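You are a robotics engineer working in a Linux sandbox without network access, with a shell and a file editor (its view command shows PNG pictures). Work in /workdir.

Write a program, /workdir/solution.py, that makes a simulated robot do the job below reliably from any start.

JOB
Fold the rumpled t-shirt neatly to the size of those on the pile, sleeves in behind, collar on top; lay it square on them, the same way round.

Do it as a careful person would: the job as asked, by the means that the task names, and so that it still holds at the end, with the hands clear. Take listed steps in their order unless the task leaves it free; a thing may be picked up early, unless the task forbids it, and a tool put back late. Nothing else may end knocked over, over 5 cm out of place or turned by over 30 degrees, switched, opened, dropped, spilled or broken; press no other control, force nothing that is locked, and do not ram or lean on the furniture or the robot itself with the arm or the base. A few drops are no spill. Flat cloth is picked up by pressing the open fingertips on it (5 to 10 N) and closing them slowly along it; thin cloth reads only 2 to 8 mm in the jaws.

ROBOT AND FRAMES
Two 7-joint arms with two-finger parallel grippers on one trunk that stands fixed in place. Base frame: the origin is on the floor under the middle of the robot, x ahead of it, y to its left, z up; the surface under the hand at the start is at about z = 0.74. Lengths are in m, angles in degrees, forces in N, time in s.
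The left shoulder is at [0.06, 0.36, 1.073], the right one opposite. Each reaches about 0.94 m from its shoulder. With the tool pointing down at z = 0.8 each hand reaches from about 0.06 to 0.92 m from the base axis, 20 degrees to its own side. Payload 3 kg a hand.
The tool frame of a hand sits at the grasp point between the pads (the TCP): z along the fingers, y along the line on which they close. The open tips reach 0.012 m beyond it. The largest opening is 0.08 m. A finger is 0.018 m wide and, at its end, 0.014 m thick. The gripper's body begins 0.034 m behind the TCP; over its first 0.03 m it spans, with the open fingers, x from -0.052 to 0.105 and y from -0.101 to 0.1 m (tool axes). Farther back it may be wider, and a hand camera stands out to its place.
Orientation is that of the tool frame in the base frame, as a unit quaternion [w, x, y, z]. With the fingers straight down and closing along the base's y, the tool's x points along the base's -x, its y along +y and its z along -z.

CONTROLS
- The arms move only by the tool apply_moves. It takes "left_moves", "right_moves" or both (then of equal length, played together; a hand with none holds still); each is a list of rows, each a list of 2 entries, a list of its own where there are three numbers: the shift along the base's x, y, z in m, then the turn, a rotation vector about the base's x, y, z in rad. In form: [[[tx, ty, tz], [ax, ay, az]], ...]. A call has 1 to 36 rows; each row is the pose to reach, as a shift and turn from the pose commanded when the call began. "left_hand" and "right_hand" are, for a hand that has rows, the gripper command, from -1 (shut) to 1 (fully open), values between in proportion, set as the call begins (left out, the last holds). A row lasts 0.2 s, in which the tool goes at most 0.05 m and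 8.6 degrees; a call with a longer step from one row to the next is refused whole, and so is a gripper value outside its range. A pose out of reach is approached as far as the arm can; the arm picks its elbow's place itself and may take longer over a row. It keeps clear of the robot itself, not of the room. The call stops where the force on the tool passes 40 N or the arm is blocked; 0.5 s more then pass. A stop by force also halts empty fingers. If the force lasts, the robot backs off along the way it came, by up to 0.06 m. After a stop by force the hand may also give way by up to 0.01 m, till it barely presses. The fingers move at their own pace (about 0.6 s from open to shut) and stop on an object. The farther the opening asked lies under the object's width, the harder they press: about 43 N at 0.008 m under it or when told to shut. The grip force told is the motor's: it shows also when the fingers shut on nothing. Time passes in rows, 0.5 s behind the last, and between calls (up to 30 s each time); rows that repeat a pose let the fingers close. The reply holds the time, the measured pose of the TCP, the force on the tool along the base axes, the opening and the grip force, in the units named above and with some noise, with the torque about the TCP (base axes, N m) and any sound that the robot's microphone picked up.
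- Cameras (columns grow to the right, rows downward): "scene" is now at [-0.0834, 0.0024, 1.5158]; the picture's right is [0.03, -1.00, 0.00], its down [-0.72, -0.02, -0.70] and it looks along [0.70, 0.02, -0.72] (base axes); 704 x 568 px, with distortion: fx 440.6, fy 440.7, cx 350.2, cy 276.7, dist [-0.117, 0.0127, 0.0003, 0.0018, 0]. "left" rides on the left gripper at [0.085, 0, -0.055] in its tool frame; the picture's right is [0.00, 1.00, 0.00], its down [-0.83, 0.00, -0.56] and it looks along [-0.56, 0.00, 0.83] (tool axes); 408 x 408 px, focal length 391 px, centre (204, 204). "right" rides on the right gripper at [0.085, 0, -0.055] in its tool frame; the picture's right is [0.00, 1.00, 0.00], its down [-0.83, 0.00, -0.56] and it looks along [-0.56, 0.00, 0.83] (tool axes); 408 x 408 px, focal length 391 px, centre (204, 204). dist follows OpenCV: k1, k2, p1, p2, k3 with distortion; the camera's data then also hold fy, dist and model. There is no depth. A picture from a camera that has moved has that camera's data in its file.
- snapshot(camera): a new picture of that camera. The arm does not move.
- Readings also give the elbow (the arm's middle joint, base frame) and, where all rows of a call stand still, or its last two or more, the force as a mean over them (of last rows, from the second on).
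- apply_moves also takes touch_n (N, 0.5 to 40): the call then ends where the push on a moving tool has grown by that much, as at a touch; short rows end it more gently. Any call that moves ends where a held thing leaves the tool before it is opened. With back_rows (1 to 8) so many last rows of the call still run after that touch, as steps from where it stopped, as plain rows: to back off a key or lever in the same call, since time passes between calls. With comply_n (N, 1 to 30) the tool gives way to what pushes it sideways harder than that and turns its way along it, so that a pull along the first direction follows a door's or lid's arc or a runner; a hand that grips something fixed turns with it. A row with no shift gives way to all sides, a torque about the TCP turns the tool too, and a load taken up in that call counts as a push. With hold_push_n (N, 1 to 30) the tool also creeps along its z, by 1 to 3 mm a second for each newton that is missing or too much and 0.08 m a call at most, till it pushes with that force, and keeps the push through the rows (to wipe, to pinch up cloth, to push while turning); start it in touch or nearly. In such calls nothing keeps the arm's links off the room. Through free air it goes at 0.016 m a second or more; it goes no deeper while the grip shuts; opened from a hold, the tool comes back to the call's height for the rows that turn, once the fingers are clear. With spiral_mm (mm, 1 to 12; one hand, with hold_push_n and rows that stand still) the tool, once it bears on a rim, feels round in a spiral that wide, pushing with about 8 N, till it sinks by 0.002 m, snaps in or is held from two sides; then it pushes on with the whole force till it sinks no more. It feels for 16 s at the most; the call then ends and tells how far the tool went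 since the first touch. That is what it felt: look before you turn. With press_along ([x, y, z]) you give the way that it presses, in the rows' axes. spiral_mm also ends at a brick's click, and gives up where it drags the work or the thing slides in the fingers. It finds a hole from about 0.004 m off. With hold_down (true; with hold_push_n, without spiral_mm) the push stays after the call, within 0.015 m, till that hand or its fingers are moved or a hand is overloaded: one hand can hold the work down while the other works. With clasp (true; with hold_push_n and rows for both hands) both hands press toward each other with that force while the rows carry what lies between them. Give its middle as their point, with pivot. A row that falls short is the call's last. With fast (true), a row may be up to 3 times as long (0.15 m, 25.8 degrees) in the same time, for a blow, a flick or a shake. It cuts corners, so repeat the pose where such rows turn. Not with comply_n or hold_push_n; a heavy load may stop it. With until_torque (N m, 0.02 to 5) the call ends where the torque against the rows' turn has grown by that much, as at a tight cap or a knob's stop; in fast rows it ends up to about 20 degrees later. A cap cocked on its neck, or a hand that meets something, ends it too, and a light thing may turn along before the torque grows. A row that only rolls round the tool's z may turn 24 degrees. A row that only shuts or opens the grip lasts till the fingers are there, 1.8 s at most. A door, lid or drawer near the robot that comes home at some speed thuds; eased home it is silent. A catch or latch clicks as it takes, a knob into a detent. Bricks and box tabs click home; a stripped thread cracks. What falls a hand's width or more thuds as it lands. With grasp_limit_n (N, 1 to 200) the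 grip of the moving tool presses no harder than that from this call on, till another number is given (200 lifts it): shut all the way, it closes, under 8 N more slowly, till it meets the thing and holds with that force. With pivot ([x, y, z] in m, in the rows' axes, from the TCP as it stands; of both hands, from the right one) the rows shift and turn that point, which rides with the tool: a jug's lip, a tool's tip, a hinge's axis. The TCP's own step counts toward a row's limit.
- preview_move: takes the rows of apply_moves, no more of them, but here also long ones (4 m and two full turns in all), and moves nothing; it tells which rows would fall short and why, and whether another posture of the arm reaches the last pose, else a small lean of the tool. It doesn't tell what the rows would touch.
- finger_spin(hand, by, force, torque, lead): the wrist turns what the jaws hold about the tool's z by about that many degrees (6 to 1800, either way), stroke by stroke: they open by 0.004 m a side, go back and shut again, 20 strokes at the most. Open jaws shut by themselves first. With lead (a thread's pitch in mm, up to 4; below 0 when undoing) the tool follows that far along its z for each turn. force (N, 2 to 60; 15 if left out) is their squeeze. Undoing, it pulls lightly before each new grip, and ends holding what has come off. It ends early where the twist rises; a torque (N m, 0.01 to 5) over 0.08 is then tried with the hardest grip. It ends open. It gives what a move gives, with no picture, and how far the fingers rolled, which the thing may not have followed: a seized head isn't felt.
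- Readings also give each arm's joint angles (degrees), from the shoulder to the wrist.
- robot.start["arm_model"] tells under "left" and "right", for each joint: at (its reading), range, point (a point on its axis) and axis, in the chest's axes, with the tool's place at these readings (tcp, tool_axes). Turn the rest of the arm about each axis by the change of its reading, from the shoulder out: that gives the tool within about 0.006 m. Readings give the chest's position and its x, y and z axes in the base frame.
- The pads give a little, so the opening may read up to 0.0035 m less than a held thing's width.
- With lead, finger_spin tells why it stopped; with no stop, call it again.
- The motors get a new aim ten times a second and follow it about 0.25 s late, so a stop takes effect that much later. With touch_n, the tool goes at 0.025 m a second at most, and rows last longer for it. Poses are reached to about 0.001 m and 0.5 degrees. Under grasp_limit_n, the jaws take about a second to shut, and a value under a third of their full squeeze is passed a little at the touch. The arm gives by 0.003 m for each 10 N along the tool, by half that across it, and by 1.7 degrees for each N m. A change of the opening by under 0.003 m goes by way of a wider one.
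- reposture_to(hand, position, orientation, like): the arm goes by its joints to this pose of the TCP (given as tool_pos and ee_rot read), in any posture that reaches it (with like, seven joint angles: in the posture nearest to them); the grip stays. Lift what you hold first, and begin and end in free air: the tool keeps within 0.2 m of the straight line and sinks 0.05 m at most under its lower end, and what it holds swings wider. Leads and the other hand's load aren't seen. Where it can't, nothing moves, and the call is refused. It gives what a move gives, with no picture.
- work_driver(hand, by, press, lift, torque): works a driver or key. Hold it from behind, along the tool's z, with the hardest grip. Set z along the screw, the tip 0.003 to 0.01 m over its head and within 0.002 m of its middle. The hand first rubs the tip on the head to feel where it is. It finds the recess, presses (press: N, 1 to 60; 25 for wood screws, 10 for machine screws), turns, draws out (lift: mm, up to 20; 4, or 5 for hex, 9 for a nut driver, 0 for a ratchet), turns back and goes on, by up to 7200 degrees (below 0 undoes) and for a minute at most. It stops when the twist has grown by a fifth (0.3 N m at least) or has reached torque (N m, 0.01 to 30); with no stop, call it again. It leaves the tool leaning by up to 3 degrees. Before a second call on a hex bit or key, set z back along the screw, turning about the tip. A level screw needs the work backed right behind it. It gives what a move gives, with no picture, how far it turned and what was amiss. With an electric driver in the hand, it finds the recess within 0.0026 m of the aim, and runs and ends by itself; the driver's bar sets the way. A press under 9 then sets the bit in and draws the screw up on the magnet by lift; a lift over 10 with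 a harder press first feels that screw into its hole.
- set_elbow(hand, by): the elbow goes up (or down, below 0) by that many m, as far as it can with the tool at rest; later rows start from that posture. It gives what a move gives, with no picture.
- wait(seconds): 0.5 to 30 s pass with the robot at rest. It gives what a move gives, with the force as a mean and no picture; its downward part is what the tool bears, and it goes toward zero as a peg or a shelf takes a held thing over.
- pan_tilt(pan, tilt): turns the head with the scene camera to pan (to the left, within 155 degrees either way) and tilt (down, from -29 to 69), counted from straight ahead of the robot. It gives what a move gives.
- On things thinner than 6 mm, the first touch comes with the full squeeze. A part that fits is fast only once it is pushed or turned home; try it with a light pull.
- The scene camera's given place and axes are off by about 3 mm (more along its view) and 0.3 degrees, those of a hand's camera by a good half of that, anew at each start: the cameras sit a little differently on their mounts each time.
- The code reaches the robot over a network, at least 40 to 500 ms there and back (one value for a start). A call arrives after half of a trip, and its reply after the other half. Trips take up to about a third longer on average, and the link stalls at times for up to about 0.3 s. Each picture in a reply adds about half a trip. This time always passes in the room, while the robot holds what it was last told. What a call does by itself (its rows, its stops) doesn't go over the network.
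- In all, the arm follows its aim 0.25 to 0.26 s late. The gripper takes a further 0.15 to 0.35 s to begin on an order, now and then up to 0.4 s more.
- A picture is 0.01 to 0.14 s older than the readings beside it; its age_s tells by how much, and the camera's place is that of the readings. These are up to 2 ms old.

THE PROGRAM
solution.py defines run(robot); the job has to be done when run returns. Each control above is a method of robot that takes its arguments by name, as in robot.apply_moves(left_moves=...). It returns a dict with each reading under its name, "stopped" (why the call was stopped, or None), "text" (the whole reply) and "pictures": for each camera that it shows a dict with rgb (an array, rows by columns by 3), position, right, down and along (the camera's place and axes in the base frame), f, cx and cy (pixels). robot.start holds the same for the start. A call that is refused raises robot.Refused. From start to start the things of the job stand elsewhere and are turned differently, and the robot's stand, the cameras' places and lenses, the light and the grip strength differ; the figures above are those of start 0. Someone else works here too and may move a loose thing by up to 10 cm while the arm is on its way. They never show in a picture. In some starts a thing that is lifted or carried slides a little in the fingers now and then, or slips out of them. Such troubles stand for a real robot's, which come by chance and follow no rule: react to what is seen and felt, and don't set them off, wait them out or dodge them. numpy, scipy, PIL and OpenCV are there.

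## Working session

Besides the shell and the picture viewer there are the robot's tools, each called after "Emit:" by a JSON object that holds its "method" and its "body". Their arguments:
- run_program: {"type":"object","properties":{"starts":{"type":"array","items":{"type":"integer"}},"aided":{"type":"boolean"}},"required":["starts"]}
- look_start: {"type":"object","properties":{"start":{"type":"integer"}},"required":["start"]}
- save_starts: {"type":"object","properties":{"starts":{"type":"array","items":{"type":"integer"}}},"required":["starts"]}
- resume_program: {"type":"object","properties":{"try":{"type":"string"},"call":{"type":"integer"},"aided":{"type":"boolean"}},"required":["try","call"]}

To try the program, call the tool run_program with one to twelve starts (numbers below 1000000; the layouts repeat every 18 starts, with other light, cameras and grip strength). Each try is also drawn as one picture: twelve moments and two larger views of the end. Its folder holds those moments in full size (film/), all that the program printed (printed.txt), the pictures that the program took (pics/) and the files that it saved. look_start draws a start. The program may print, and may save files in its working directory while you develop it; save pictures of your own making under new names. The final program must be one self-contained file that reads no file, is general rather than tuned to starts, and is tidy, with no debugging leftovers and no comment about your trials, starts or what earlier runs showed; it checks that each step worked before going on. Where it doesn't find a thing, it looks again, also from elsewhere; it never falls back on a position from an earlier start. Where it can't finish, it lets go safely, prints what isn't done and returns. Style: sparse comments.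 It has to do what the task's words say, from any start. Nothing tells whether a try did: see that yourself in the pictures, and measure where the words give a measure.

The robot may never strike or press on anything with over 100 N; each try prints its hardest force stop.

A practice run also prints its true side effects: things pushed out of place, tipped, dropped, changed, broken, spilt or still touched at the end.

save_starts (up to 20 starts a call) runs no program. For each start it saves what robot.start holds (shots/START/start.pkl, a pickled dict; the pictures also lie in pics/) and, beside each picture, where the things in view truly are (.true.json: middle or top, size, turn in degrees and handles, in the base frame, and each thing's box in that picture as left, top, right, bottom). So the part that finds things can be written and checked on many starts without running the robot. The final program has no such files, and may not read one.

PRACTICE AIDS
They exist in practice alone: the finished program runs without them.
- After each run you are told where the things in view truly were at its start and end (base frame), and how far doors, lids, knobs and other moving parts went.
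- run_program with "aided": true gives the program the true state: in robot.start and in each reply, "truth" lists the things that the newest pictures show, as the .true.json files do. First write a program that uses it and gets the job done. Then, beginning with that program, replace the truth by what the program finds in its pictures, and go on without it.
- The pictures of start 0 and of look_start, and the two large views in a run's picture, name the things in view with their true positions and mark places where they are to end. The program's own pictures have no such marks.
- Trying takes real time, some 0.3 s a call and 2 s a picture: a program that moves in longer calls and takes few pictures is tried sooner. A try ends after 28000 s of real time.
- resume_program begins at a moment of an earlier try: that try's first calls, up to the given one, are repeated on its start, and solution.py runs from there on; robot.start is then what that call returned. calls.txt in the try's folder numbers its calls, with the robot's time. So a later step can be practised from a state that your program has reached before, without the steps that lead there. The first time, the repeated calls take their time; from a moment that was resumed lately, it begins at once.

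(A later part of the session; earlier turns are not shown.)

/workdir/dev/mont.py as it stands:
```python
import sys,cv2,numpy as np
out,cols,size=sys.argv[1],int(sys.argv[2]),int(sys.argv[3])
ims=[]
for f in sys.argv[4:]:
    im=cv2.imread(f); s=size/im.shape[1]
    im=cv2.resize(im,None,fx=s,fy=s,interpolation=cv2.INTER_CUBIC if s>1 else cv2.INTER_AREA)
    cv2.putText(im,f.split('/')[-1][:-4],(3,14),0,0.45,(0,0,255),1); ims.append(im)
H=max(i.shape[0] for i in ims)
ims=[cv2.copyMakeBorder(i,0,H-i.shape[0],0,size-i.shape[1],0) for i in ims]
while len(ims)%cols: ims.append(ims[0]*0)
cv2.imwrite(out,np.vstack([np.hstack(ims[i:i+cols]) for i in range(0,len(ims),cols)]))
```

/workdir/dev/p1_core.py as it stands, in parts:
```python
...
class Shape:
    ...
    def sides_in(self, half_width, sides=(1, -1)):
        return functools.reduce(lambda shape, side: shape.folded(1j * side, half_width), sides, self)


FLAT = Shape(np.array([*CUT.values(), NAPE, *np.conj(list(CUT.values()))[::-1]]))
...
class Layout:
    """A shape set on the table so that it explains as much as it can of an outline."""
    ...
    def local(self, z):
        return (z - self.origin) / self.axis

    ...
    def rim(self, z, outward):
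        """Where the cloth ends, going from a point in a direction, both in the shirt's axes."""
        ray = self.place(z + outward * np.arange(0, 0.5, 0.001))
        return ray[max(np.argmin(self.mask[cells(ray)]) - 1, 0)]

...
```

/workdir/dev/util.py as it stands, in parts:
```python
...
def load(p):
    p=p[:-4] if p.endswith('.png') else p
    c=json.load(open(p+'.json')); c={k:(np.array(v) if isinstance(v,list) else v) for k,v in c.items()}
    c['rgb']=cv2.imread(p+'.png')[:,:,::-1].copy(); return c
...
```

View /tmp/m.png

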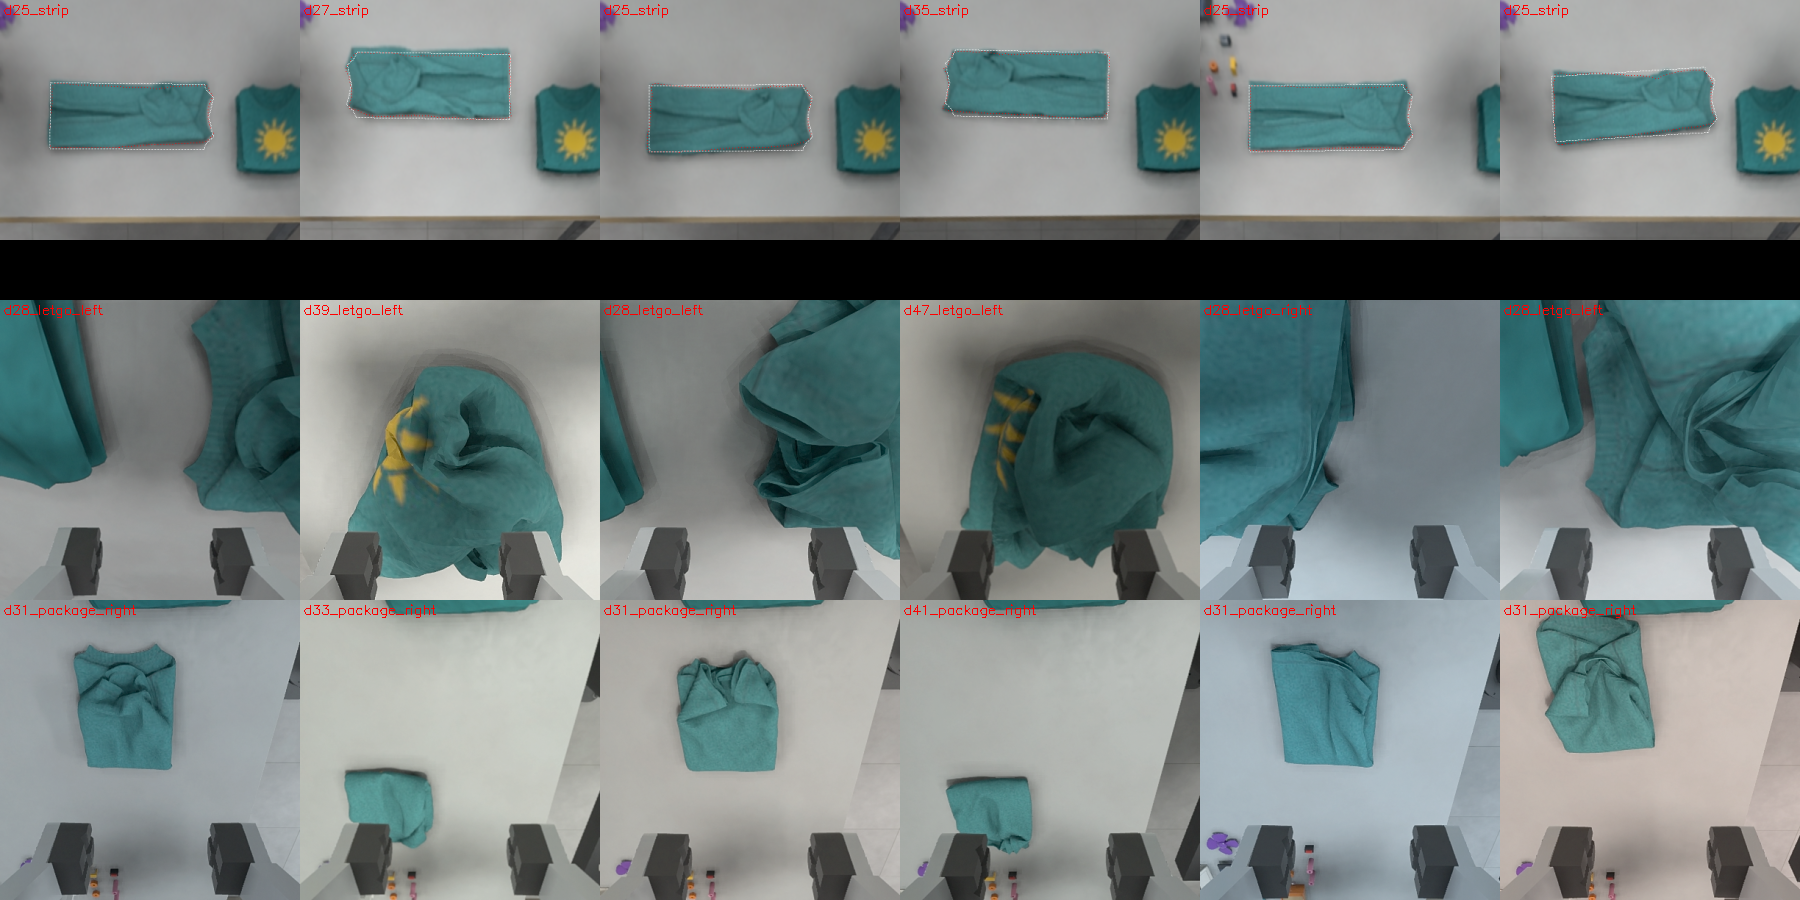

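```bash
cd /workdir && cat > /tmp/a.py <<'EOF'
import sys,glob,numpy as np
sys.path.insert(0,'/workdir'); import solution as S
np.set_printoptions(precision=0,suppress=True,linewidth=200)
xs=(0.02,0.08,0.14,0.2,0.26,0.32,0.38)
for s in (0,1,2,4,6,11,12,14):
    m=np.load(glob.glob(f'runs/013_start{s}/*oneside.npz')[0])['shirt']
    sh={side:S.FLAT.sides_in(0.0875,[-side]) for side in (1,-1)}
    side,L=max(((k,S.Layout(m,v)) for k,v in sh.items()),key=lambda f:f[1].match)
    a=np.array([abs(L.local(L.rim(x,-1j*side)).imag) for x in xs])*1000
    b=np.array([abs(L.local(L.rim(x,1j*side)).imag) for x in xs])*1000
    m2=np.load(glob.glob(f'runs/013_start{s}/*strip.npz')[0])['shirt']
    L2=S.Layout(m2,S.FLAT.sides_in(0.0875),L.axis)
    w=np.array([abs(L2.rim(x,1j)-L2.rim(x,-1j)) for x in xs])*1000
    print(s,side,'crease',a,'open',b,'strip',w,'len',round(L2.local(L2.rim(0.2+0.053j,1)).real-L2.local(L2.rim(0.2+0.053j,-1)).real,3),'shift',np.round((L2.origin-L.origin)/L.axis*1000))
EOF
python3 /tmp/a.py; python3 dev/mont.py /tmp/m.png 4 450 $(for s in 0 1 4 12; do ls runs/013_start$s/d*oneside.png; done) $(for s in 0 1 4 12; do ls runs/013_start$s/d*strip.png; done)
```

```text
0 -1 crease [93. 87. 83. 77. 78. 80. 88.] open [152. 154. 154. 154. 195. 235. 153.] strip [171. 167. 165. 159. 155. 155. 153.] len 0.429 shift (-6-12j)
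1 1 crease [88. 81. 81. 80. 79. 85. 96.] open [153. 150. 154. 151. 208. 230. 155.] strip [175. 169. 165. 163. 159. 171. 165.] len 0.431 shift (-3+16j)
2 -1 crease [95. 87. 83. 79. 74. 80. 90.] open [154. 152. 154. 154. 199. 235. 147.] strip [183. 177. 169. 165. 157. 163. 161.] len 0.423 shift (-5-18j)
4 -1 crease [110.  99.  92.  82.  73.  76.  88.] open [160. 157. 159. 158. 195. 238. 148.] strip [192. 180. 172. 161. 149. 151. 151.] len 0.423 shift (-4-4j)
6 1 crease [110.  96.  83.  80.  77.  78.  96.] open [155. 154. 154. 155. 204. 237. 166.] strip [188. 181. 165. 163. 159. 154. 163.] len 0.441 shift (3+7j)
11 -1 crease [92. 86. 83. 81. 81. 83. 87.] open [151. 153. 156. 154. 194. 234. 156.] strip [173. 171. 167. 165. 161. 161. 165.] len 0.433 shift (-9-14j)
12 -1 crease [103.  90.  84.  79.  77.  76.  86.] open [145. 201. 174. 150. 193. 218. 135.] strip [196. 185. 177. 166. 160. 157. 163.] len 0.425 shift (3-14j)
14 1 crease [99. 88. 85. 84. 84. 89. 94.] open [156. 155. 154. 151. 155. 242. 173.] strip [173. 171. 167. 165. 161. 163. 163.] len 0.437 shift (-10+10j)
```

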